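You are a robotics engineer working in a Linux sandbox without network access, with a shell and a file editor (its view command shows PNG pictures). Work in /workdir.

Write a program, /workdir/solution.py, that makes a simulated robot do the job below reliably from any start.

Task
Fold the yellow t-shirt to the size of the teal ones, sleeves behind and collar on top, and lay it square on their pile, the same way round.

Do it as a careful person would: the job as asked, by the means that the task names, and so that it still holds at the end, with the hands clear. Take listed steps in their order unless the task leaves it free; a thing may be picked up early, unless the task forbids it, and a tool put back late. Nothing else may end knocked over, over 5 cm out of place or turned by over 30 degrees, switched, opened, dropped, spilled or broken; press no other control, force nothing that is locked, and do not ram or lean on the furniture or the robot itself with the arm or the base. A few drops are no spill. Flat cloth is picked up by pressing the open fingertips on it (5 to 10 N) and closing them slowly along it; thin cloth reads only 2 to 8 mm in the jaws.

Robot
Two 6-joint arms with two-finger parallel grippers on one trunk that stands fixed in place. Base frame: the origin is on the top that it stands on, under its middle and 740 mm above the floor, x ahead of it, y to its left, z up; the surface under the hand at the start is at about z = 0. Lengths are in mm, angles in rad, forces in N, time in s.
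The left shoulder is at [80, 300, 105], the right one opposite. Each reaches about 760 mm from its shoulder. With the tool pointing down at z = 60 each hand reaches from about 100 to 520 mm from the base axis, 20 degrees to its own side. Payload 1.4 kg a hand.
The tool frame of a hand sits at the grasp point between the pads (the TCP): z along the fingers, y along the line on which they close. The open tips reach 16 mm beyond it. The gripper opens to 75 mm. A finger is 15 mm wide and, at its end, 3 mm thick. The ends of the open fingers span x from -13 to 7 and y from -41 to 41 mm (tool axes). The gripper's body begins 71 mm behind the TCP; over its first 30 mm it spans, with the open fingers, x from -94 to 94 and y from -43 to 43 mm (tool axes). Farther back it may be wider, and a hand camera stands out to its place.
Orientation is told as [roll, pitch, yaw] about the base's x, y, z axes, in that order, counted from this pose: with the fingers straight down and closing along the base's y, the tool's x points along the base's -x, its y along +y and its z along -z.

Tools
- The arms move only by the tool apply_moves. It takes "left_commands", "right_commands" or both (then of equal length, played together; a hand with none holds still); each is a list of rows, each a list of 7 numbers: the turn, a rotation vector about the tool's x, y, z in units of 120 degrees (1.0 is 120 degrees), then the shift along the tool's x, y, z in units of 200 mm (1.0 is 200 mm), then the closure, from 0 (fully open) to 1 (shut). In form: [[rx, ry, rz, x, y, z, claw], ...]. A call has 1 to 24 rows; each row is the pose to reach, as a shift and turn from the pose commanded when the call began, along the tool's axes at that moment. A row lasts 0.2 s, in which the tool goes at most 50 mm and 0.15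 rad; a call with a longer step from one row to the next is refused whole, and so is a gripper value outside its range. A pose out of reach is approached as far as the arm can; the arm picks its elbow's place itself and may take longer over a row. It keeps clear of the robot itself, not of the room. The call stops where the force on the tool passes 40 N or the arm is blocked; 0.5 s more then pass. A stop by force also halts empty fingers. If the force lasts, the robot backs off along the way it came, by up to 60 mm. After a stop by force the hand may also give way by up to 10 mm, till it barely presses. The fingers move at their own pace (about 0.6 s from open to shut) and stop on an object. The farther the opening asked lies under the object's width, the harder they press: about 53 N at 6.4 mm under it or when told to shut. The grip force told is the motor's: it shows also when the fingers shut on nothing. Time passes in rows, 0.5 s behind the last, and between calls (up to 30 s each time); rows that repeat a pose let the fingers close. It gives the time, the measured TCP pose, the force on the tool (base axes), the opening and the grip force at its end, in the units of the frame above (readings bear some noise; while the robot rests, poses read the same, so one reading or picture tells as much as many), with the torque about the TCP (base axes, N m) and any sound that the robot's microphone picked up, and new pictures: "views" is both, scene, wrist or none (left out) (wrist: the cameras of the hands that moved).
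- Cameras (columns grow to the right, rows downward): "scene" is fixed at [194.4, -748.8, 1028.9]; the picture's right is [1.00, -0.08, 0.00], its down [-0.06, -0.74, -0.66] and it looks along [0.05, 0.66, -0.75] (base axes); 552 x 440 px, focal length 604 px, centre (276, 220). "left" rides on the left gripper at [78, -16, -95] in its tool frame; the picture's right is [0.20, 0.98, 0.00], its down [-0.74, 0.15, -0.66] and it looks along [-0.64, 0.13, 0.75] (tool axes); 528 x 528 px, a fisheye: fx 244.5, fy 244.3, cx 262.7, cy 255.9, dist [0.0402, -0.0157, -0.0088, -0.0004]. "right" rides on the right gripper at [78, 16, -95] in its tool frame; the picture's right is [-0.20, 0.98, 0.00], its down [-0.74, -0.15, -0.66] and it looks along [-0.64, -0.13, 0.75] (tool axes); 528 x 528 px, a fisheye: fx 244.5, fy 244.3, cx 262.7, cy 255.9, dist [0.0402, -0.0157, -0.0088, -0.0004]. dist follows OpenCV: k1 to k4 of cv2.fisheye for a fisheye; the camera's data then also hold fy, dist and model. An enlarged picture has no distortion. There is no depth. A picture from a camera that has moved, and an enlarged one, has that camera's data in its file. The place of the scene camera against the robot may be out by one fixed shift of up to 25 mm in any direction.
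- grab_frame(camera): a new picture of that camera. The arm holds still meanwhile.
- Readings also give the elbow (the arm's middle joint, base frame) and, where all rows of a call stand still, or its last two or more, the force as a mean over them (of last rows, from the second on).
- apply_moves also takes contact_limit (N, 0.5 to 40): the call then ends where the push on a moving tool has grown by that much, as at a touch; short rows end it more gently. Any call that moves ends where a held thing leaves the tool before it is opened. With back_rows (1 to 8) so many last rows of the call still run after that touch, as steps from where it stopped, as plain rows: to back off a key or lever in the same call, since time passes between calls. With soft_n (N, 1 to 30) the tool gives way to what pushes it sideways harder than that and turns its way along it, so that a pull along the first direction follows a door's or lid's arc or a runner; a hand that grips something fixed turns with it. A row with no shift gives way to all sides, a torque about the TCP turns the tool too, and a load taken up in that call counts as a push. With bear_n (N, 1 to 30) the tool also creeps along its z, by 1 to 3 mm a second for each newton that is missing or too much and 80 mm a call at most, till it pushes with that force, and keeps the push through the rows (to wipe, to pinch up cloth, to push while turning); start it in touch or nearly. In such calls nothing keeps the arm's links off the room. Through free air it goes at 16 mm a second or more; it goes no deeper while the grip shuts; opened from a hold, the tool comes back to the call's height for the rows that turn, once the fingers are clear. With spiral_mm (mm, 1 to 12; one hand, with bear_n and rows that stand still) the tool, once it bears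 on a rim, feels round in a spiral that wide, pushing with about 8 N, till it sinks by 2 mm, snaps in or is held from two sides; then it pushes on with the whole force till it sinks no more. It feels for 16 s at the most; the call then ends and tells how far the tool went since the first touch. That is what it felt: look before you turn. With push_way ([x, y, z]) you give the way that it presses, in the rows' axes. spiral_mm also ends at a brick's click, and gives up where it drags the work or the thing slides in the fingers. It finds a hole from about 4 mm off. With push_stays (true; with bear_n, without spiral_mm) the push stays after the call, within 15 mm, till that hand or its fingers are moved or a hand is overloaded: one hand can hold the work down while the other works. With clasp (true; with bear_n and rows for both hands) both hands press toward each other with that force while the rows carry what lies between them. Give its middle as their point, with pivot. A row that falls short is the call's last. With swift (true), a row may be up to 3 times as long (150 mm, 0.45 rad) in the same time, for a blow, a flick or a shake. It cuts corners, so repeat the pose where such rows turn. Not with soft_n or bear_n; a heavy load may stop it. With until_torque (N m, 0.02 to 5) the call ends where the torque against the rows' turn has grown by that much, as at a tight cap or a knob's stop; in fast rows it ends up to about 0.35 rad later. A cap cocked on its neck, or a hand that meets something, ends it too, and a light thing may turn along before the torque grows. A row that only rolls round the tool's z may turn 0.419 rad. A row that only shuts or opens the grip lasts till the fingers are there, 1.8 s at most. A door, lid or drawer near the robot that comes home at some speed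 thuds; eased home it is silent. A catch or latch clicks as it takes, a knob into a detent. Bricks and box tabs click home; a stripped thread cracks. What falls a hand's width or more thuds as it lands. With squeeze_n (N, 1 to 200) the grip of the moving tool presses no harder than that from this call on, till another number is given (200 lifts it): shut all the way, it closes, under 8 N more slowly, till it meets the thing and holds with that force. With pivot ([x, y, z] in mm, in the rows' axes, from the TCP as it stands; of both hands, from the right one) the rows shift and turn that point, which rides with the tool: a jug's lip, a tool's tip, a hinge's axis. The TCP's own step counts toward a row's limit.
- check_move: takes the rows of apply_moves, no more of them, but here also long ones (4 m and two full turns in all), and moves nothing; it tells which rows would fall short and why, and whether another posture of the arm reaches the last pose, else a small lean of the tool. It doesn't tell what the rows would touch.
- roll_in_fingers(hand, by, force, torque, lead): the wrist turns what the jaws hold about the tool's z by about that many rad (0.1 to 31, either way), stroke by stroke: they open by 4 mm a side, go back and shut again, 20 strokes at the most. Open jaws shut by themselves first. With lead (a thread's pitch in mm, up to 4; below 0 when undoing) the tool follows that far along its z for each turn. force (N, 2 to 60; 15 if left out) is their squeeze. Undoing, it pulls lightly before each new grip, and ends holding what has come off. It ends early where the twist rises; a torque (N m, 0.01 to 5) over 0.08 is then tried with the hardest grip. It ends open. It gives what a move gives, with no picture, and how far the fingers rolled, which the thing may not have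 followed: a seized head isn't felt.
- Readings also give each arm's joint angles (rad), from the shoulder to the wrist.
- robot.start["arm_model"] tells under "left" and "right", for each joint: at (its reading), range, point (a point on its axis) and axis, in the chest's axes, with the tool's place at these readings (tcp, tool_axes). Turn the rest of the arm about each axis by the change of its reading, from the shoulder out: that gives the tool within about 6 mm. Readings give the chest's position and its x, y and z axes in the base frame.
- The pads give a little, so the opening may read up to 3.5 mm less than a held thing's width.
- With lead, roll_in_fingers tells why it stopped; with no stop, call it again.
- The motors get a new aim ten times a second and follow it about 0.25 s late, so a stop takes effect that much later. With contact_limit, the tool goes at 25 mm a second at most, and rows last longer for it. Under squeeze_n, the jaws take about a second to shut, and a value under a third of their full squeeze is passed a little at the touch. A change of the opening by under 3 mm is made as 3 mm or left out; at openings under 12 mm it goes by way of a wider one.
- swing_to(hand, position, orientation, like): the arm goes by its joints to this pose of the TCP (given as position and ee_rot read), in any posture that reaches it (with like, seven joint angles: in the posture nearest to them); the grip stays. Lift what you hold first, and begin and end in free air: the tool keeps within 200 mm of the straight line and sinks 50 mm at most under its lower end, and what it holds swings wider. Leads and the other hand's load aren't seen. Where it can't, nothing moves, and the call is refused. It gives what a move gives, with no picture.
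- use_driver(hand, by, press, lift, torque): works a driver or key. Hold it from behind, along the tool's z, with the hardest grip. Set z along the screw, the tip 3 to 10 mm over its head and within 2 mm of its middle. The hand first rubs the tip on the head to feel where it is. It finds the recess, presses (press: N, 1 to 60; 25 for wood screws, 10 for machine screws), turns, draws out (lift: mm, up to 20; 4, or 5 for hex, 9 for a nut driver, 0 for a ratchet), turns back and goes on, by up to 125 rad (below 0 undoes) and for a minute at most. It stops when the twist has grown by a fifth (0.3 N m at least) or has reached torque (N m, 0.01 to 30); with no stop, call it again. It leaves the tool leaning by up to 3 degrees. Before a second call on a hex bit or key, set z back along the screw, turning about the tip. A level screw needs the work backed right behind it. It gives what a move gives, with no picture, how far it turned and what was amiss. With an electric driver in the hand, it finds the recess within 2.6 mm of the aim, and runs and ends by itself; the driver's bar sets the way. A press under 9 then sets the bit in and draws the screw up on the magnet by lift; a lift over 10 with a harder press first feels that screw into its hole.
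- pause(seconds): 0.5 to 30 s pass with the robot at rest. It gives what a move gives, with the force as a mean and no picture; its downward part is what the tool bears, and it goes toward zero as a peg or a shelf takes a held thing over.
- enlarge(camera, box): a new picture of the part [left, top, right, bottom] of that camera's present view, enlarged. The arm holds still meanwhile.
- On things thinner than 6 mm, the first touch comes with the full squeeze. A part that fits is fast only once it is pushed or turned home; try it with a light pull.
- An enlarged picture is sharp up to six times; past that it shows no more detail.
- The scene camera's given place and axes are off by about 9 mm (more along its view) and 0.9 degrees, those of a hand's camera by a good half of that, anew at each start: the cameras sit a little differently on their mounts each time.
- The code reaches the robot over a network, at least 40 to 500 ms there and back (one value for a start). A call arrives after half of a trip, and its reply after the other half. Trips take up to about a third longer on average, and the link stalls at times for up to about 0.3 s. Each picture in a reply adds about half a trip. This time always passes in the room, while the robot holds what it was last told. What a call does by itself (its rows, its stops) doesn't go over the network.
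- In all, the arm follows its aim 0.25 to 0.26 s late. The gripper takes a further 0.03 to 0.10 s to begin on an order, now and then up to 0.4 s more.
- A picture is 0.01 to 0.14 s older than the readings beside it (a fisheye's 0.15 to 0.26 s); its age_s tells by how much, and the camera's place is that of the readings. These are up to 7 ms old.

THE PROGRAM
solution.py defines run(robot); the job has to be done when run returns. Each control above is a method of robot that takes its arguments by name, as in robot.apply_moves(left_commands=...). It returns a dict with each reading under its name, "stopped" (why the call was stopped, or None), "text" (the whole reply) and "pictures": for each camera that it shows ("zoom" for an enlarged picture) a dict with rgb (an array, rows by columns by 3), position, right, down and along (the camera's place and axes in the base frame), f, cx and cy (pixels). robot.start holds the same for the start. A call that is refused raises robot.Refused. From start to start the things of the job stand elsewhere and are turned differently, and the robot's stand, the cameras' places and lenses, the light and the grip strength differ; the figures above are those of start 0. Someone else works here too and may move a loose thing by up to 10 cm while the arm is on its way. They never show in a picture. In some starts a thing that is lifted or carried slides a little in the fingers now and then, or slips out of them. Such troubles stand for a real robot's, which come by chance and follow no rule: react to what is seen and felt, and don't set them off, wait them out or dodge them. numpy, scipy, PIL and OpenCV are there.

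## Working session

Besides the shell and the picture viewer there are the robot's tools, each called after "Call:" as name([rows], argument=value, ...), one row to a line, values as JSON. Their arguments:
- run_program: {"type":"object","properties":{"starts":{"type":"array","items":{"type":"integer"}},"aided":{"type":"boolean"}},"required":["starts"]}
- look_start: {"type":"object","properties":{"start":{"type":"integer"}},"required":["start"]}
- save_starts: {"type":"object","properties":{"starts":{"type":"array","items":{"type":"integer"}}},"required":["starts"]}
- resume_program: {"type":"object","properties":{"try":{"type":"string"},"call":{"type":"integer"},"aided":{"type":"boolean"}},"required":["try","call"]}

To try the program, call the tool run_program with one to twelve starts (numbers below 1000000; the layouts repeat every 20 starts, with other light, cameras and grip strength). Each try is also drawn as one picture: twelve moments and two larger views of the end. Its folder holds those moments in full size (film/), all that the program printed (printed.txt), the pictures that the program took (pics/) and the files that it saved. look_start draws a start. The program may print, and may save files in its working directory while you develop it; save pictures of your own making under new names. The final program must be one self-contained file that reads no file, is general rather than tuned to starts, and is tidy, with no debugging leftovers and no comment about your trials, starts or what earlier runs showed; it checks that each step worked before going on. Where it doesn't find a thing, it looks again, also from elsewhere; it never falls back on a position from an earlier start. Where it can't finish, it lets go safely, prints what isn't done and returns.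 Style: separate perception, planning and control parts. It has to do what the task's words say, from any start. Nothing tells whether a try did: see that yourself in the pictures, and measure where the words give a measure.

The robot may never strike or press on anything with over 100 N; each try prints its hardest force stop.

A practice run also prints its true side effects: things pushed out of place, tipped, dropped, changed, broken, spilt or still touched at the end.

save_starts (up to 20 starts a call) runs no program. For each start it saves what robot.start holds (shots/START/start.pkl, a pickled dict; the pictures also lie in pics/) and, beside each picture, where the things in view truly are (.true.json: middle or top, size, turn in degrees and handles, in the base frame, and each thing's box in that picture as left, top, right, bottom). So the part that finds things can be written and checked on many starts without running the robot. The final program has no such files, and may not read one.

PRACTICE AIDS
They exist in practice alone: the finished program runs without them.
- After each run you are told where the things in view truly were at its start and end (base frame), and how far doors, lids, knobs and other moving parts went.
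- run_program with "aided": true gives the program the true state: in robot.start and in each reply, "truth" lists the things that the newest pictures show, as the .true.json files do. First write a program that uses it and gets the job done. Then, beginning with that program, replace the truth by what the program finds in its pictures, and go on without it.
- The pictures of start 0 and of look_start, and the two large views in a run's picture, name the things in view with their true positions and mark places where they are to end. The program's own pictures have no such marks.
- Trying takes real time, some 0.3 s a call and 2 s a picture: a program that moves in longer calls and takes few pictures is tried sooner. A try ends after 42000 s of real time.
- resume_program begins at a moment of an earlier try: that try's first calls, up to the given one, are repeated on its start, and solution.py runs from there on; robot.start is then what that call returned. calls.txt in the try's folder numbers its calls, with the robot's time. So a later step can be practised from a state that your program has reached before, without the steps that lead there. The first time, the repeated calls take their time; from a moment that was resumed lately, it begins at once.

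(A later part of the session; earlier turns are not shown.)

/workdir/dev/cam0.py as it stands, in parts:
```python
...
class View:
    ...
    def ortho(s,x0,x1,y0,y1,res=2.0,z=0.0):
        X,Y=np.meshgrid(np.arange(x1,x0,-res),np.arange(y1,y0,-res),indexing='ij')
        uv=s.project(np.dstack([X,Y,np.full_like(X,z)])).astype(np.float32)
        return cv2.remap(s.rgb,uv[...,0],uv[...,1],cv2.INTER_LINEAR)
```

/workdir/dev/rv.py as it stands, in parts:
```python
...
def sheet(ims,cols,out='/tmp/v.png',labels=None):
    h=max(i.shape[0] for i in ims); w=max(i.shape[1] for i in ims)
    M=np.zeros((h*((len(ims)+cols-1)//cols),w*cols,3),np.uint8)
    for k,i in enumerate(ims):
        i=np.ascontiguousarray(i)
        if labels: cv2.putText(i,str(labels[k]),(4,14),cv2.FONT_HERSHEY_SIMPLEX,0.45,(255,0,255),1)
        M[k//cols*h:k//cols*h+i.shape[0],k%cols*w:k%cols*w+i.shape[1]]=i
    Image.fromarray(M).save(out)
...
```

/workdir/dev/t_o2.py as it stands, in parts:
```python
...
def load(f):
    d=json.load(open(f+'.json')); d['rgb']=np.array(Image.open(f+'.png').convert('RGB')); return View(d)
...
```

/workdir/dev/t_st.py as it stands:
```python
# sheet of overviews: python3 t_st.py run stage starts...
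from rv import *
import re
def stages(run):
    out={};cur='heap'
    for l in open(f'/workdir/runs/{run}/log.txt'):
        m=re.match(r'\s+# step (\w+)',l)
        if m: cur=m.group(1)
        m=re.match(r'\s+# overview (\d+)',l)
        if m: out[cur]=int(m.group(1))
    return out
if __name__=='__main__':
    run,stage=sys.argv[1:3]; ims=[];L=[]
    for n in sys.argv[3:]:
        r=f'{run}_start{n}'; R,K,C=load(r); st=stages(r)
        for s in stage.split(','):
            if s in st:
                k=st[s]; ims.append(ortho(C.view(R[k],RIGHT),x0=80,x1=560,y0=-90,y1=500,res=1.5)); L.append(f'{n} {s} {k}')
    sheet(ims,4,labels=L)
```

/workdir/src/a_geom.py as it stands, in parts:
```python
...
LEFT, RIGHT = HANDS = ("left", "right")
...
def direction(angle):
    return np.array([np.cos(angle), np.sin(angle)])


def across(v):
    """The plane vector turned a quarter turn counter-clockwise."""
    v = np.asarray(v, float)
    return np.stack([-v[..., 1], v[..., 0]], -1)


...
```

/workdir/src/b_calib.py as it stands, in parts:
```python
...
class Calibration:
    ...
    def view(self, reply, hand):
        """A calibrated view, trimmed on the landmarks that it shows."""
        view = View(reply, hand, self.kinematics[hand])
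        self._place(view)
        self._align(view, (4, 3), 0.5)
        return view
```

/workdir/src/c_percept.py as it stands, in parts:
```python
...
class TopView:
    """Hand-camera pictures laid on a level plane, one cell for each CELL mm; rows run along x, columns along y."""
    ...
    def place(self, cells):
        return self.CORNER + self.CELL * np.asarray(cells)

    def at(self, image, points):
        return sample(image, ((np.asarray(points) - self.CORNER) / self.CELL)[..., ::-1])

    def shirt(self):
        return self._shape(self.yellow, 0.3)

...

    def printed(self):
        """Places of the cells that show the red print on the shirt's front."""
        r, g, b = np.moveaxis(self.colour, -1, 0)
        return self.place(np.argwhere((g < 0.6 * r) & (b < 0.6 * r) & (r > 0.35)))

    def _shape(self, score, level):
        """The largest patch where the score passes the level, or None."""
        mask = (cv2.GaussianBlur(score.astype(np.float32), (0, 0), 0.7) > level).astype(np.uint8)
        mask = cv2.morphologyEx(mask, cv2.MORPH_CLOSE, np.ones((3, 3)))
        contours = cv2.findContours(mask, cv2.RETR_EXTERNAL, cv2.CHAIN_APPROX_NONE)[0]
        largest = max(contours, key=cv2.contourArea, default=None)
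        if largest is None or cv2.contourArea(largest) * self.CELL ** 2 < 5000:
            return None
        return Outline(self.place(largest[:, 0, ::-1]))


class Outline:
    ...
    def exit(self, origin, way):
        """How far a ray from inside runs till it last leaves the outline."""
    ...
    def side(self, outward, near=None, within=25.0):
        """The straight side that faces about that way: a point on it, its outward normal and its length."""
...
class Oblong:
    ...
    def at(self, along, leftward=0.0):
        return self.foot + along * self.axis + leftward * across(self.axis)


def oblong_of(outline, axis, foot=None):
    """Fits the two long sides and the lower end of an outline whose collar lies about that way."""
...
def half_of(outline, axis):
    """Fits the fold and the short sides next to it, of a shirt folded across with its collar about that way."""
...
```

```bash
cd /workdir/dev; cat > /tmp/t3.py <<'E'
import sys; sys.path.insert(0,'/workdir/dev')
from t_st import *
ims=[];L=[]
for r,ss in (('009_start9',('heap','spread','flatten','half')),('009_start8',('heap','spread','flatten','half')),('009_start1',('heap','spread','turn','flatten'))):
    R,K,C=load(r); st=stages(r)
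    for s in ss:
        T=TopView([C.view(R[st[s]],h) for h in HANDS],z=2)
        r_,g,b=np.moveaxis(T.colour,-1,0); cloth=T.yellow>0.3
        ratio=g/(r_+1e-3); ratio/=np.median(ratio[cloth]); br=r_/np.median(r_[cloth])
        im=np.dstack([np.clip((1-ratio)*3,0,1)*cloth, np.clip(br-.3,0,1)*cloth*.5, (ratio<.84)*(br>.55)*cloth])*255
        ims.append(im[50:380,250:645][::-1,::-1].astype(np.uint8)); L.append(f'{r[9:]} {s} {((ratio<.84)*(br>.55)*cloth).sum()}')
sheet(ims,4,labels=L)
E
python3 /tmp/t3.py
```

```text
(no output)
```

View /tmp/v.png

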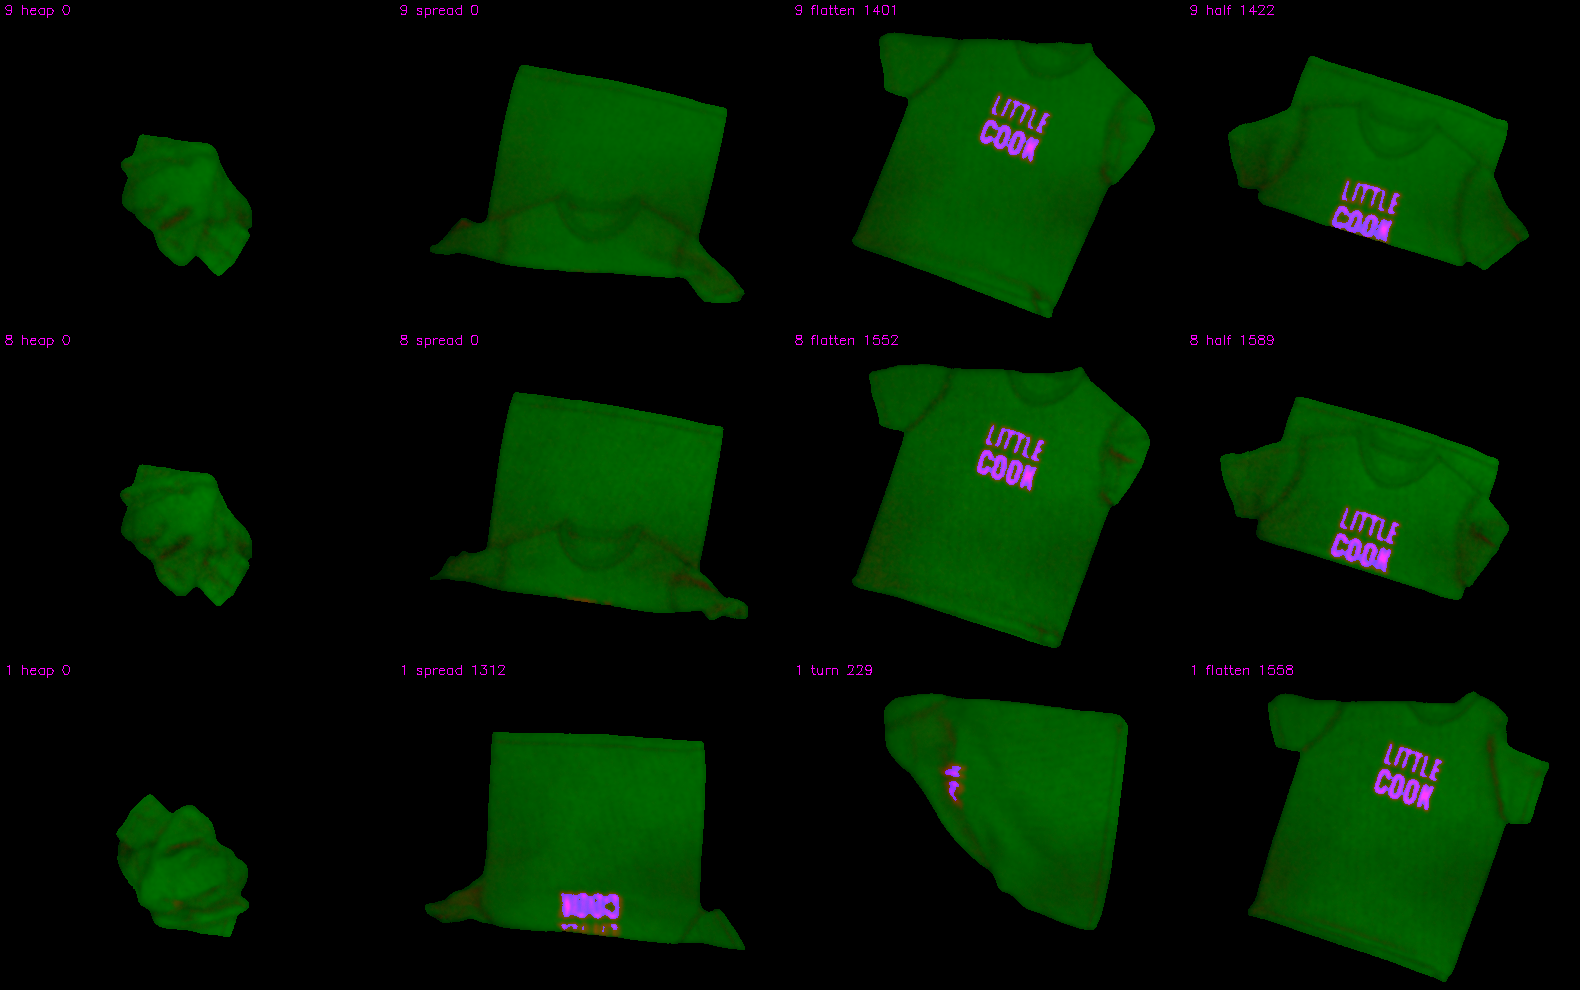

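```bash
cd /workdir/dev; for n in 0 1 3 5 6 8 9 10; do grep -B1 -E "# overview" ../runs/009_start$n/log.txt | grep -o "top_z': [0-9.]*" | tr '\n' ' '; grep "shirt {" ../runs/009_start$n/log.txt | tail -1 | cut -c1-70; done; cat > /tmp/t3.py <<'E'
import sys; sys.path.insert(0,'/workdir/dev')
from t_st import *
ims=[];L=[]
for r,ks in (('009_start6',('19r','24r','31r','31l')),('009_start5',('19r','24r','31r','31l'))):
    R,K,C=load(r)
    for k in ks:
        n=int(k[:-1]); h={'l':LEFT,'r':RIGHT}[k[-1]]
        if n<30: im=ortho(C.view(R[n],h),*((90,330,-110,130) if n==19 else (290,530,-100,140)),res=.62,z=8)
        else: im=R[n]['pictures'][h]['rgb'][100:487,70:457]
        ims.append(im); L.append(f'{r[9:]} {k}')
sheet(ims,4,labels=L)
E
python3 /tmp/t3.py
```

```text
top_z': 111.0 top_z': 33.0 top_z': 29.0 top_z': 29.0       shirt {'centre': [376.0, -209.0, 54.0], 'top_z': 90.0, 'own_corn
top_z': 111.0 top_z': 31.0 top_z': 47.0 top_z': 37.0 top_z': 32.0       shirt {'centre': [408.0, -188.0, 50.0], 'top_z': 96.0, 'own_corn
top_z': 111.0 top_z': 33.0 top_z': 40.0 top_z': 25.0 top_z': 24.0       shirt {'centre': [306.0, -186.0, 64.0], 'top_z': 95.0, 'own_corn
top_z': 111.0 top_z': 35.0 top_z': 27.0 top_z': 28.0       shirt {'centre': [402.0, -178.0, 51.0], 'top_z': 100.0, 'own_cor
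top_z': 111.0 top_z': 34.0 top_z': 25.0 top_z': 32.0       shirt {'centre': [342.0, -201.0, 64.0], 'top_z': 91.0, 'own_corn
top_z': 111.0 top_z': 27.0 top_z': 25.0 top_z': 36.0       shirt {'centre': [321.0, -199.0, 61.0], 'top_z': 88.0, 'own_corn
top_z': 111.0 top_z': 33.0 top_z': 23.0 top_z': 20.0       shirt {'centre': [349.0, -190.0, 61.0], 'top_z': 90.0, 'own_corn
top_z': 111.0 top_z': 36.0 top_z': 27.0 top_z': 25.0       shirt {'centre': [312.0, 200.0, 6.0], 'top_z': 25.0, 'own_corner
```

View /tmp/v.png

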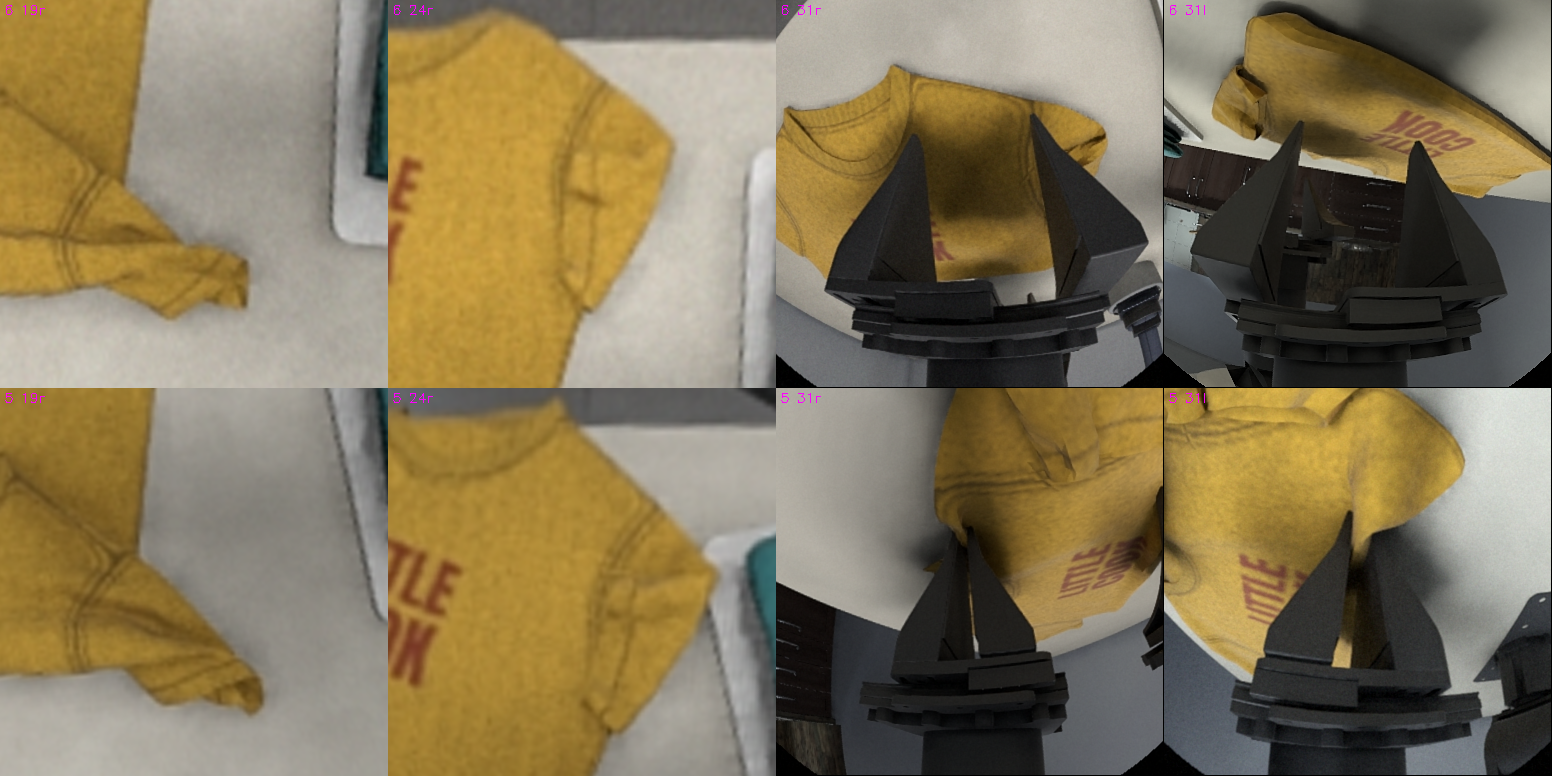

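```bash
cd /workdir; sed -n 1,100p src/b_calib.py; grep -h "# agree" runs/009_start*/log.txt | tr '\n' ' '; grep -h "^1[23] " runs/009_start0/log.txt | cut -c1-200; grep -h "meet the other" runs/00[78]*/log.txt | head -2 | cut -c150-600
```

```text
# --------------------------------------------------------------------------------------
# Perception: cameras and their calibration
# --------------------------------------------------------------------------------------

SHUT_HAND_OUTLINE = [[(265, 222), (175, 345), (112, 378), (115, 450), (160, 480), (160, 528), (325, 528),
                      (330, 480), (405, 450), (405, 410), (355, 400), (345, 345)]]
OPEN_HAND_OUTLINE = [[(188, 208), (40, 335), (100, 420), (165, 415), (195, 212)],
                     [(335, 232), (310, 400), (410, 430), (450, 390), (435, 340)],
                     [(95, 390), (450, 385), (410, 470), (325, 490), (325, 528), (160, 528), (110, 460)]]


class View:
    """One picture of a hand's fisheye camera, with the camera's pose."""

    def __init__(self, reply, hand, kinematics):
        picture = reply["pictures"][hand]
        self.hand, self.kinematics = hand, kinematics
        self.rgb = np.ascontiguousarray(picture["rgb"])
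        self.grey = cv2.GaussianBlur(self.rgb.astype(np.float32).mean(2), (0, 0), 0.7)
        self.focal = np.array([picture["f"], picture["fy"]])
        self.centre = np.array([picture["cx"], picture["cy"]])
        self.distortion = np.r_[np.asarray(picture["dist"])[::-1], 1.0]
        self.opening = reply[hand + "_gripper_width"]
        self.hidden = self._hidden()
        self.position = np.array(picture["position"], float)
        self.axes = Rotation.from_matrix(np.array([picture[k] for k in ("right", "down", "along")]).T).as_matrix()
        self.q = np.array(reply[hand + "_joint angles"])[JOINTS]
        self.sag = kinematics.sag(self.q)
        tcp, tool = kinematics.nominal.forward(self.q)
        self.mount = tool.T @ (self.position - tcp), tool.T @ self.axes

    def _hidden(self):
        """Pixels behind the camera's own hand or outside the lens's circle."""
        rows, cols = self.grey.shape
        mask = np.zeros((rows, cols), np.uint8)
        for outline in SHUT_HAND_OUTLINE if self.opening < 10 else OPEN_HAND_OUTLINE:
            cv2.fillPoly(mask, [np.array(outline)], 1)
        mask = cv2.dilate(mask if self.hand == LEFT else mask[:, ::-1].copy(), np.ones((29, 29)))
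        v, u = np.mgrid[:rows, :cols]
        mask[np.hypot(u - self.centre[0], v - self.centre[1]) > 1.08 * self.focal[0]] = 1
        mask[:3] = mask[-3:] = mask[:, :3] = mask[:, -3:] = 1
        return mask

    def correct(self, mount_error):
        """Sets the camera's pose from the amended arm model and the shift and turn of its mount."""
        self.tcp, self.tool = self.kinematics.forward(self.q + self.kinematics.offset + self.sag)
        self.position = self.tcp + self.tool @ (self.mount[0] + mount_error[:3])
        self.axes = self.tool @ self.mount[1] @ turned(mount_error[3:])

    def project(self, points, axes=None):
        v = (np.asarray(points, float) - self.position) @ (self.axes if axes is None else axes)
        r = np.hypot(v[..., 0], v[..., 1]) + 1e-9
        theta = np.minimum(np.arctan2(r, v[..., 2]), 1.4)
        return v[..., :2] * (theta * np.polyval(self.distortion, theta ** 2) / r)[..., None] * self.focal + self.centre

    def rays(self, pixels):
        m = (np.asarray(pixels, float) - self.centre) / self.focal
        bent = theta = np.linalg.norm(m, axis=-1, keepdims=True) + 1e-9
        for _ in range(5):
            theta = bent / np.polyval(self.distortion, theta ** 2)
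        return np.concatenate([m * np.sin(theta) / bent, np.cos(theta)], -1) @ self.axes.T

    def on_plane(self, pixels, z):
        rays = self.rays(pixels)
        return self.position + rays * ((z - self.position[2]) / rays[..., 2:])


def sample(image, pixels, order=1):
    return map_coordinates(image, [pixels[..., 1], pixels[..., 0]], order=order, mode="nearest")


def softened(gaps, scale):
    """Residuals whose squares grow only linearly beyond the scale, so that outliers count less."""
    return gaps / (1 + (gaps / scale) ** 2) ** 0.25


class Calibration:
    """Finds each arm's errors and its camera's mount from the arms' foot plates,
    the straightness of the table's front edge and the hand's own fingertips."""

    # For each arm: joint offsets, the foot's shift and tilt, the camera mount's shift and turn.
    USUAL = np.r_[np.radians([0.0, 2.35, -1.28, -0.95, 0.0, 0.0]), 4.0, 0.0, 1.0, 0.0, -0.017, np.zeros(6)]
    SPREAD = np.r_[np.radians([0.6, 0.6, 0.5, 2.5, 1.5, 1.8]), 10.0, 2.0, 2.0, 0.004, 0.008,
                   5.0, 4.0, 5.0, 0.007, 0.007, 0.007]
    WOBBLE = np.array([0.5, 0.5, 0.5, 0.0015, 0.0015, 0.0015])  # of a camera's pose from one posture to the next
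    PIXEL_NOISE = 0.25
    PLATE = (35.0, 100.0)  # half the depth and half the width of a foot plate
    TIP_CORNER = (3.7, 2.6, 16.0)  # a fingertip's visible corner: tool x, y beyond the jaw's face, z

    def __init__(self, kinematics):
        self.kinematics = kinematics
        self.table_edge = None  # x at y = 0, and slant
        self.edges, self.tips = {}, []
        self._adopt({hand: self.USUAL for hand in HANDS})
        deep, wide = self.PLATE
        marks = []
        for arm, s in itertools.product(kinematics.values(), (1, -1)):
            x, y = arm.nominal.base
            marks += [(x + deep, y + s * k, 1, 0) for k in np.linspace(46, wide - 12, 6)]
            marks += [(x - deep, y + s * k, -1, 0) for k in np.linspace(62, wide - 12, 3)]
   # agree 1.0 [509.91   0.  ]    # agree 1.0 [510.14   0.  ]    # agree 1.0 [510.33  -0.  ]    # agree 1.0 [510.11   0.  ]    # agree 1.0 [510.09   0.  ]    # agree 1.0 [510.57   0.  ]    # agree 1.0 [510.3  -0. ]    # agree 1.0 [510.58   0.  ]    # agree 0.9166666666666666 [509.37  -0.  ]    # agree 1.0 [510.34   0.  ]    # agree 1.0 [510.35   0.  ]    # agree 1.0 [510.36   0.  ] 12 swing_to rows 0 t=35.8 real 4/119 | l [263.2, 437.8, 333.3] F[-0.1, 0.2, -0.2] w0.0 g37.1 | r [293.3, 72.1, 472.0] F[5.7, 4.5, 10.6] w0.0 g41.1   
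13 apply_moves rows 9 t=40.0 real 13/134 | l [359.5, 262.3, 518.5] F[0.7, 0.0, 1.3] w0.0 g37.0 | r [353.9, -214.0, 516.6] F[0.4, 1.2, -3.8] w0.0 g40.7   
.0 g0.0   right hand out of reach, approached as far as the arm can: row 9 (row 9: the arm would meet the other arm; short by 17.0 mm and 0.035 rad)
.0   right hand out of reach, approached as far as the arm can: row 1 (row 1: the arm would meet the other arm; short by 5.0 mm and 0.0 rad)
```

```bash
cd /workdir; sed -n 100,259p src/b_calib.py
```

```text
            marks += [(x - deep, y + s * k, -1, 0) for k in np.linspace(62, wide - 12, 3)]
            marks += [(x + k, y + s * wide, 0, s) for k in np.linspace(11 - deep, deep - 11, 7)]
        self.plate_marks = np.array(marks)

    def _adopt(self, errors):
        self.errors = errors
        for hand in HANDS:
            self.kinematics[hand].amend(errors[hand][:11])

    def _place(self, view):
        view.correct(self.errors[view.hand][11:])

    def _marks(self, edge):
        """Points on the landmarks' edges, the way to their brighter side, and which are the plates'."""
        y = np.arange(-660.0, 661.0, 40.0)
        marks = np.vstack([self.plate_marks, np.c_[edge[0] + edge[1] * y, y, -np.ones_like(y), 0 * y]])
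        zero = np.zeros(len(marks))
        return np.c_[marks[:, :2], zero], np.c_[marks[:, 2:], zero], np.arange(len(marks)) < len(self.plate_marks)

    @staticmethod
    def _normals(view, points, bright, axes):
        pixels = view.project(points, axes)
        normals = unit(across(view.project(points + np.cross(bright, UP), axes) - pixels))
        towards = np.sum(normals * (view.project(points + bright, axes) - pixels), -1, keepdims=True)
        return pixels, normals * np.sign(towards)

    def _search(self, view, span):
        """The camera's axes, turned by up to span, under which the landmarks best meet the picture's edges."""
        blurred = cv2.GaussianBlur(view.grey, (0, 0), 2.0)
        slope = np.dstack([cv2.Sobel(blurred, cv2.CV_32F, 1, 0), cv2.Sobel(blurred, cv2.CV_32F, 0, 1)])
        slope[view.hidden > 0] = 0

        def scores(edge, plates, candidates):
            points, bright, is_plate = self._marks(edge)
            points, bright = points[is_plate == plates], bright[is_plate == plates]
            normals = self._normals(view, points, bright, view.axes)[1]
            pixels = np.clip(view.project(points, candidates).round().astype(int), 0, len(slope) - 1)
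            return np.clip((slope[pixels[..., 1], pixels[..., 0]] * normals).sum(-1), -20, 70).sum(-1)

        steps = np.arange(-span, span + 1e-6, 0.014)
        candidates = turned(np.array(list(itertools.product(steps, repeat=3)))) @ view.axes
        known = self.table_edge is not None
        edges = [self.table_edge] if known else [np.array([x, 0.0]) for x in np.arange(350.0, 760.0, 6.0)]
        on_plates = scores(edges[0], True, candidates)
        best = np.argsort(-on_plates)[:len(candidates) if known else 300]
        total = np.array([on_plates[best] + scores(edge, False, candidates[best]) for edge in edges])
        i, j = np.unravel_index(total.argmax(), total.shape)
        self.table_edge = edges[i]
        return candidates[best[j]]

    def _measure(self, view, axes, span):
        """For each landmark in sight: its index, the pixel of the edge found near it and that edge's normal."""
        points, bright, _ = self._marks(self.table_edge)
        pixels, normals = self._normals(view, points, bright, axes)
        steps = np.arange(-span - 1.0, span + 1.01, 0.5)
        lines = pixels[:, None] + steps[:, None] * normals[:, None]
        profile = sample(view.grey, lines)
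        rise = profile[:, 4:] - profile[:, :-4]
        peak, row = rise.argmax(1), np.arange(len(points))
        inner = np.clip(peak, 1, rise.shape[1] - 2)
        a, b, c = (rise[row, inner + k] for k in (-1, 0, 1))
        shift = steps[2:-2][inner] + 0.25 * (a - c) / np.minimum(a - 2 * b + c, -1e-6)
        good = (peak == inner) & (b > 14) & ~sample(view.hidden, lines, 0).any(1)
        good &= np.linalg.norm(points - view.position, axis=1) < 950
        return row[good], (pixels + shift[:, None] * normals)[good], normals[good]

    def _tip_corners(self, view):
        x, beyond, z = self.TIP_CORNER
        return view.tcp + np.array([[x, s * (view.opening / 2 + beyond), z] for s in (1, -1)]) @ view.tool.T

    def add_fingertips(self, view):
        """Uses the open fingertips, where they stand out dark against the table."""
        self._place(view)
        brightness = cv2.GaussianBlur(view.rgb.max(2).astype(np.float32), (0, 0), 0.7)
        for k, pixel in enumerate(view.project(self._tip_corners(view))):
            u, v = pixel.astype(int) - 24
            window = brightness[v:v + 68, u:u + 49]
            dark, light = np.percentile(window, [2, 60])
            labels = cv2.connectedComponents((window < (dark + light) / 2).astype(np.uint8))[1]
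            rows, cols = np.nonzero((labels == np.bincount(labels[-1], labels[-1] > 0).argmax()) & (labels > 0))
            if light - dark > 40 and len(rows) and rows.min() > 1:
                self.tips.append((view, k, np.array([u + cols[rows <= rows.min() + 2].mean(), v + rows.min()])))

    @staticmethod
    def _gaps(view, points, found):
        index, pixels, normals = found
        return np.sum((view.project(points[index]) - pixels) * normals, 1)

    def _align(self, view, spans, freedom):
        """Moves the camera alone till the landmarks fit.

        Returns the edges that fit then, and weights for their gaps that allow for the camera's wobble."""
        points, position, axes = self._marks(self.table_edge)[0], view.position, view.axes

        def gaps(x):
            move = x * self.WOBBLE
            view.position, view.axes = position + move[:3], turned(move[3:]) @ axes
            return self._gaps(view, points, found)

        def residuals(x):
            return np.r_[x / freedom, softened(gaps(x), max(span / 4, 1))]

        x = np.zeros(6)
        for span in spans:
            found = self._measure(view, view.axes, span)
            x = least_squares(residuals, x, max_nfev=6).x
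            misfit = gaps(x)
        found = [part[np.abs(misfit) < 0.7] for part in found]
        wobble = np.array([gaps(x + e) for e in np.eye(6)]) - gaps(x)
        noise = wobble.T @ wobble + self.PIXEL_NOISE ** 2 * np.eye(wobble.shape[1])
        return found, np.linalg.inv(np.linalg.cholesky(noise))

    def _solve(self):
        scale = np.r_[self.SPREAD, self.SPREAD, 100.0, 0.002]
        prior = np.r_[self.USUAL, self.USUAL, self.table_edge[0], 0.0]

        def residuals(x):
            values = prior + x * scale
            self._adopt(dict(zip(HANDS, values[:-2].reshape(2, -1))))
            self.table_edge = values[-2:]
            points = self._marks(self.table_edge)[0]
            for view in {*self.edges, *(tip[0] for tip in self.tips)}:
                self._place(view)
            gaps = [weights @ self._gaps(view, points, found) for view, (found, weights) in self.edges.items()]
            gaps += [view.project(self._tip_corners(view)[k]) - pixel for view, k, pixel in self.tips]
            return np.r_[x, softened(np.concatenate(gaps), 2.0)]

        start = (np.r_[self.errors[LEFT], self.errors[RIGHT], self.table_edge] - prior) / scale
        residuals(least_squares(residuals, start, max_nfev=5).x)

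    def solve(self, wide_views, other_views):
        """Returns the share of the views that agree with the solution. The wide views need no good first guess."""
        for k, view in enumerate(wide_views):
            self._place(view)
            found = self._measure(view, self._search(view, 0.14 if k < 2 else 0.098), 5)
            self.edges[view] = found, np.eye(len(found[0]))
            self._solve()
        for view in wide_views + other_views:
            fits = []
            for search in (False, True):
                self._place(view)
                if search:
                    view.axes = self._search(view, 0.056)
                fits.append(self._align(view, (12, 8, 5, 3), 30))
            self.edges[view] = max(fits, key=lambda fit: len(fit[1]))
        self._solve()
        for view in self.edges:
            self.edges[view] = self._align(view, (5, 3), 10)
        self._solve()
        points = self._marks(self.table_edge)[0]
        return np.mean([len(found[0]) > 10 and np.median(np.abs(self._gaps(view, points, found))) < 1.2
                        for view, (found, _) in self.edges.items()])

    def view(self, reply, hand):
        """A calibrated view, trimmed on the landmarks that it shows."""
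        view = View(reply, hand, self.kinematics[hand])
        self._place(view)
        self._align(view, (4, 3), 0.5)
        return view
```

```bash
cd /workdir; cp -r src src_old3; python3 - <<'E'
p='src/c_percept.py'; s=open(p).read()
old=s[s.index("    def printed(self):"):s.index("    def _shape(")]
new='''    def printed(self):
        """Places of the cells that show the red print on the shirt's chest."""
        r, g, _ = np.moveaxis(self.colour, -1, 0)
        cloth, hue = cv2.erode((self.yellow > 0.3).astype(np.uint8), np.ones((3, 3))) > 0, g / (r + 1e-3)
        if not cloth.any():
            return np.zeros((0, 2))
        red = cloth & (hue < 0.84 * np.median(hue[cloth])) & (r > 0.55 * np.median(r[cloth]))
        return self.place(np.argwhere(red & (cv2.blur(red.astype(np.float32), (21, 21)) > 0.08)))

'''
s=s.replace(old,new)
open(p,'w').write(s)
E
cd dev; cat > /tmp/t3.py <<'E'
import sys; sys.path.insert(0,'/workdir/dev')
from t_st import *
for n in (0,1,3,5,6,7,8,9,10,11):
    r=f'009_start{n}'; R,K,C=load(r); st=stages(r); out=f'{n}'
    for s in ('spread','flatten','half'):
        T=TopView([C.view(R[st[s]],h) for h in HANDS],z=2 if s!='half' else 4); o=T.shirt(); p=T.printed()
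        if s=='spread': out+=f' spread {len(p)} area {o.area:.0f}'; continue
        ob=oblong_of(o,direction(-.33)) if s=='flatten' else half_of(o,direction(-.33))
        q=(p-ob.foot)@np.c_[ob.axis,across(ob.axis)]; lo,hi=np.percentile(q,[1,99],axis=0); mid=(lo+hi)/2
        w=o.points-ob.at(*mid); lat=w@across(ob.axis); al=w@ob.axis
        out+=f' | {s} n {len(p)} size {(hi-lo).round()} mid {mid.round(1)} area {o.area:.0f} w {ob.width:.0f}'
        if s=='half': out+=f' tips {al[abs(lat-54)<10].max():.0f} {al[abs(lat+54)<10].max():.0f} hem {2*mid[0]+o.exit(ob.at(mid[0],mid[1]-118),ob.axis):.0f} foldlen {o.side(-ob.axis)[2]:.0f}'
        else: out+=f' sides {o.exit(ob.at(mid[0]-75,mid[1]),across(ob.axis)):.0f} {o.exit(ob.at(mid[0]-75,mid[1]),-across(ob.axis)):.0f}'
    print(out)
E
python3 /tmp/t3.py
```

```text
0 spread 0 area 99777 | flatten n 1555 size [76. 84.] mid [283.6  -4.3] area 135348 w 314 sides 164 156 | half n 1592 size [75. 83.] mid [82.4 -2.5] area 78966 w 320 tips 154 156 hem 290 foldlen 314
1 spread 1297 area 102385 | flatten n 1557 size [76. 83.] mid [271.8   0.2] area 129815 w 320 sides 161 162 | half n 1650 size [77. 83.] mid [66.7  1. ] area 76886 w 323 tips 163 161 hem 260 foldlen 318
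3 spread 1316 area 105246 | flatten n 1571 size [76. 82.] mid [258.7   4.7] area 129096 w 311 sides 152 162 | half n 1627 size [76. 83.] mid [54.2  5.7] area 75896 w 324 tips 161 162 hem 268 foldlen 312
5 spread 230 area 97229 | flatten n 1650 size [76. 84.] mid [285.3   5.6] area 134433 w 315 sides 154 165 | half n 1702 size [77. 84.] mid [76.7  3.3] area 79115 w 323 tips 157 157 hem 281 foldlen 316
6 spread 220 area 95341 | flatten n 1698 size [76. 83.] mid [281.1   2.6] area 133030 w 321 sides 159 163 | half n 1716 size [78. 82.] mid [77.9  2. ] area 76590 w 326 tips 158 160 hem 284 foldlen 322
7 spread 25 area 101006 | flatten n 1696 size [77. 84.] mid [281.6   3.5] area 136090 w 320 sides 158 165 | half n 1760 size [78. 83.] mid [73.9 -0.1] area 78648 w 326 tips 159 159 hem 277 foldlen 314
8 spread 0 area 99926 | flatten n 1551 size [76. 84.] mid [253.    2.8] area 130800 w 323 sides 159 165 | half n 1555 size [75. 84.] mid [45.6 -6.4] area 81506 w 357 tips 179 179 hem 268 foldlen 316
9 spread 0 area 98259 | flatten n 1397 size [76. 83.] mid [248.7   2.8] area 127961 w 320 sides 158 164 | half n 1374 size [73. 83.] mid [38.  11.4] area 86682 w 406 tips 196 195 hem 267 foldlen 328
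10 spread 0 area 101493 | flatten n 1630 size [77. 84.] mid [253.9   2.6] area 129850 w 322 sides 159 164 | half n 1738 size [78. 83.] mid [ 42.4 -10.5] area 83169 w 363 tips 184 187 hem 269 foldlen 312
11 spread 189 area 95400 | flatten n 1516 size [74. 84.] mid [255.9   8.3] area 126556 w 314 sides 149 167 | half n 1559 size [74. 83.] mid [ 50.6 -13.9] area 80021 w 367 tips 175 176 hem 276 foldlen 312
```

```bash
cd /workdir; grep -h -o "[a-z]* hand out of reach.*" runs/00*/log.txt runs/00*/calls.txt runs/00*/printed.txt 2>/dev/null | sort | uniq | cut -c1-330 | head -20; grep -h "spread station\|flatten station\|half station 3" runs/009_start[056]/log.txt | cut -c1-150; grep -h -o "STOP.*" runs/00*/log.txt | cut -c1-120 | sort | uniq -c
```

```text
left hand out of reach, approached as far as the arm can: row 2 (row 2: joint 4 at its end (1 is at the shoulder); short by 12.0 mm and 0.035 rad)
left hand out of reach, approached as far as the arm can: row 2 (row 2: joint 4 at its end (1 is at the shoulder); short by 16.0 mm and 0.052 rad)
left hand out of reach, approached as far as the arm can: row 2 (row 2: joint 4 at its end (1 is at the shoulder); short by 4.0 mm and 0.017 rad)
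left hand out of reach, approached as far as the arm can: row 3 (row 3: the arm can't take that pose from this posture; short by 19.0 mm and 0.017 rad)
left hand out of reach, approached as far as the arm can: row 4 (row 4: joint 4 at its end (1 is at the shoulder); short by 7.0 mm and 0.0 rad)
left hand out of reach, approached as far as the arm can: row 4 (row 4: joint 4 at its end (1 is at the shoulder); short by 8.0 mm and 0.0 rad)
left hand out of reach, approached as far as the arm can: row 5 (row 5: the arm can't take that pose from this posture; short by 7.0 mm and 0.0 rad)
left hand out of reach, approached as far as the arm can: row 6 (row 6: joint 4 at its end (1 is at the shoulder); short by 7.0 mm and 0.0 rad)
left hand out of reach, approached as far as the arm can: row 7 (row 7: the arm would meet the other arm; short by 4.0 mm and 0.0 rad)
left hand out of reach, approached as far as the arm can: row 8 (row 8: the arm would meet the other arm; short by 13.0 mm and 0.035 rad)
left hand out of reach, approached as far as the arm can: row 8 (row 8: the arm would meet the other arm; short by 18.0 mm and 0.035 rad)
left hand out of reach, approached as far as the arm can: row 8 (row 8: the arm would meet the other arm; short by 34.0 mm and 0.07 rad) | the right forearm leant on something, up to 5 N
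left hand out of reach, approached as far as the arm can: row 8 (row 8: the arm would meet the other arm; short by 36.0 mm and 0.087 rad)
right hand out of reach, approached as far as the arm can: row 1 (row 1: joint 4 at its end (1 is at the shoulder); short by 22.0 mm and 0.07 rad)
right hand out of reach, approached as far as the arm can: row 1 (row 1: joint 4 at its end (1 is at the shoulder); short by 25.0 mm and 0.07 rad)
right hand out of reach, approached as far as the arm can: row 1 (row 1: joint 4 at its end (1 is at the shoulder); short by 31.0 mm and 0.087 rad)
right hand out of reach, approached as far as the arm can: row 1 (row 1: the arm would meet the other arm; short by 17.0 mm and 0.035 rad)
right hand out of reach, approached as far as the arm can: row 1 (row 1: the arm would meet the other arm; short by 5.0 mm and 0.0 rad)
right hand out of reach, approached as far as the arm can: row 4 (row 4: the arm would meet the robot's body; short by 10.0 mm and 0.017 rad)
right hand out of reach, approached as far as the arm can: row 5 (row 5: joint 4 at its end (1 is at the shoulder); short by 20.0 mm and 0.035 rad)
   # spread station 9 l tip [201.7 421.7  11.3] err [ 0.1 -1.4 -0.6] w 2.8 r tip [149.5 -21.3  12.8] err [1.7 2.2 0.8] w 3.2
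   # flatten station 8 l tip [214.  374.7   8. ] err [ 1.3 -1.9  0.9] w 2.8 r tip [122.  104.9  12.7] err [2.9 1.3 5.6] w 4.0
   # half station 3 l tip [551.7 302.2 246.8] err [-1.6 -0.2 -3.3] w 3.2 r tip [512.8  -2.6 247.6] err [-3.5 -0.1 -2.5] w 2.8
   # spread station 9 l tip [204.  415.4  12.6] err [ 1.9 -7.9  0.6] w 2.2 r tip [149.  -18.3  11.1] err [ 1.1  4.8 -1. ] w 2.7
   # flatten station 8 l tip [215.5 375.    8.3] err [ 2.2 -2.4  1.3] w 3.6 r tip [119.9 101.8   8.9] err [ 1.1 -0.7  1.8] w 3.4
   # half station 3 l tip [551.8 298.8 249.9] err [-1.8 -0.1 -0.2] w 2.7 r tip [513.6   4.1 246.5] err [-3.8  3.1 -3.6] w 3.8
   # spread station 9 l tip [202.1 414.3  11.6] err [-0.1 -9.1 -0.4] w 2.4 r tip [152.8 -13.3  10.5] err [ 4.8  9.9 -1.5] w 2.8
   # flatten station 8 l tip [218.  375.2   7.8] err [ 5.  -1.5  0.8] w 2.8 r tip [122.2 102.4  11.2] err [ 3.  -1.3  4.2] w 2.4
   # half station 3 l tip [549.9 308.6 224. ] err [ -3.6  -0.1 -26.1] w 2.4 r tip [513.8  -7.7 251. ] err [-1.2  1.1  0.9] w 1.8
      1 STOP stopped in row 3 (right hand): the force on the tool passed its limit at 40 N (the readings are from after the stop
      1 STOP stopped in row 4 (right hand): the force on the tool passed its limit at 40 N (the readings are from after the stop
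      1 STOPPED a hand fell short of its aim
```

```bash
cd /workdir; ls; ls src dev; wc -l src/*.py dev/*.py
```

```text
dev
pics
runs
shots
solution.py
src
src_old1
src_old2
src_old3
start0
dev:
ba.py
build.py
cam0.py
ctl0.py
e1.py
e2.py
e3.py
e4.py
e5.py
e6.py
f3.py
f5.py
f6.py
fake.py
kin.py
logbot.py
mont.py
rv.py
t_cal.py
t_cal2.py
t_cal3.py
t_cal4.py
t_cal5.py
t_cal6.py
t_cal7.py
t_cal8.py
t_cal9.py
t_col.py
t_col2.py
t_col3.py
t_design.py
t_feas.py
t_fin.py
t_half.py
t_kin.py
t_look.py
t_look2.py
t_look3.py
t_o.py
t_o2.py
t_ov.py
t_piles.py
t_reach.py
t_sc.py
t_st.py
t_tips.py
t_v.py
t_w.py
t_z.py

src:
a_geom.py
b_calib.py
c_percept.py
e_motion.py
f_plan.py
g_control.py
h_skills.py
   220 src/a_geom.py
   259 src/b_calib.py
   174 src/c_percept.py
   195 src/e_motion.py
    91 src/f_plan.py
   112 src/g_control.py
    95 src/h_skills.py
   106 dev/ba.py
     4 dev/build.py
    29 dev/cam0.py
   107 dev/ctl0.py
    14 dev/e1.py
    25 dev/e2.py
    92 dev/e3.py
    31 dev/e4.py
    62 dev/e5.py
    68 dev/e6.py
    12 dev/f3.py
    21 dev/f5.py
    21 dev/f6.py
    46 dev/fake.py
    87 dev/kin.py
    49 dev/logbot.py
    11 dev/mont.py
    36 dev/rv.py
    11 dev/t_cal.py
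    18 dev/t_cal2.py
    25 dev/t_cal3.py
    29 dev/t_cal4.py
    38 dev/t_cal5.py
    13 dev/t_cal6.py
    29 dev/t_cal7.py
    36 dev/t_cal8.py
    15 dev/t_cal9.py
    20 dev/t_col.py
    26 dev/t_col2.py
    20 dev/t_col3.py
    55 dev/t_design.py
    27 dev/t_feas.py
    13 dev/t_fin.py
    13 dev/t_half.py
    23 dev/t_kin.py
    24 dev/t_look.py
    20 dev/t_look2.py
    22 dev/t_look3.py
    17 dev/t_o.py
    12 dev/t_o2.py
     6 dev/t_ov.py
    30 dev/t_piles.py
    15 dev/t_reach.py
     9 dev/t_sc.py
    19 dev/t_st.py
    22 dev/t_tips.py
    21 dev/t_v.py
    10 dev/t_w.py
    12 dev/t_z.py
  2617 total
```

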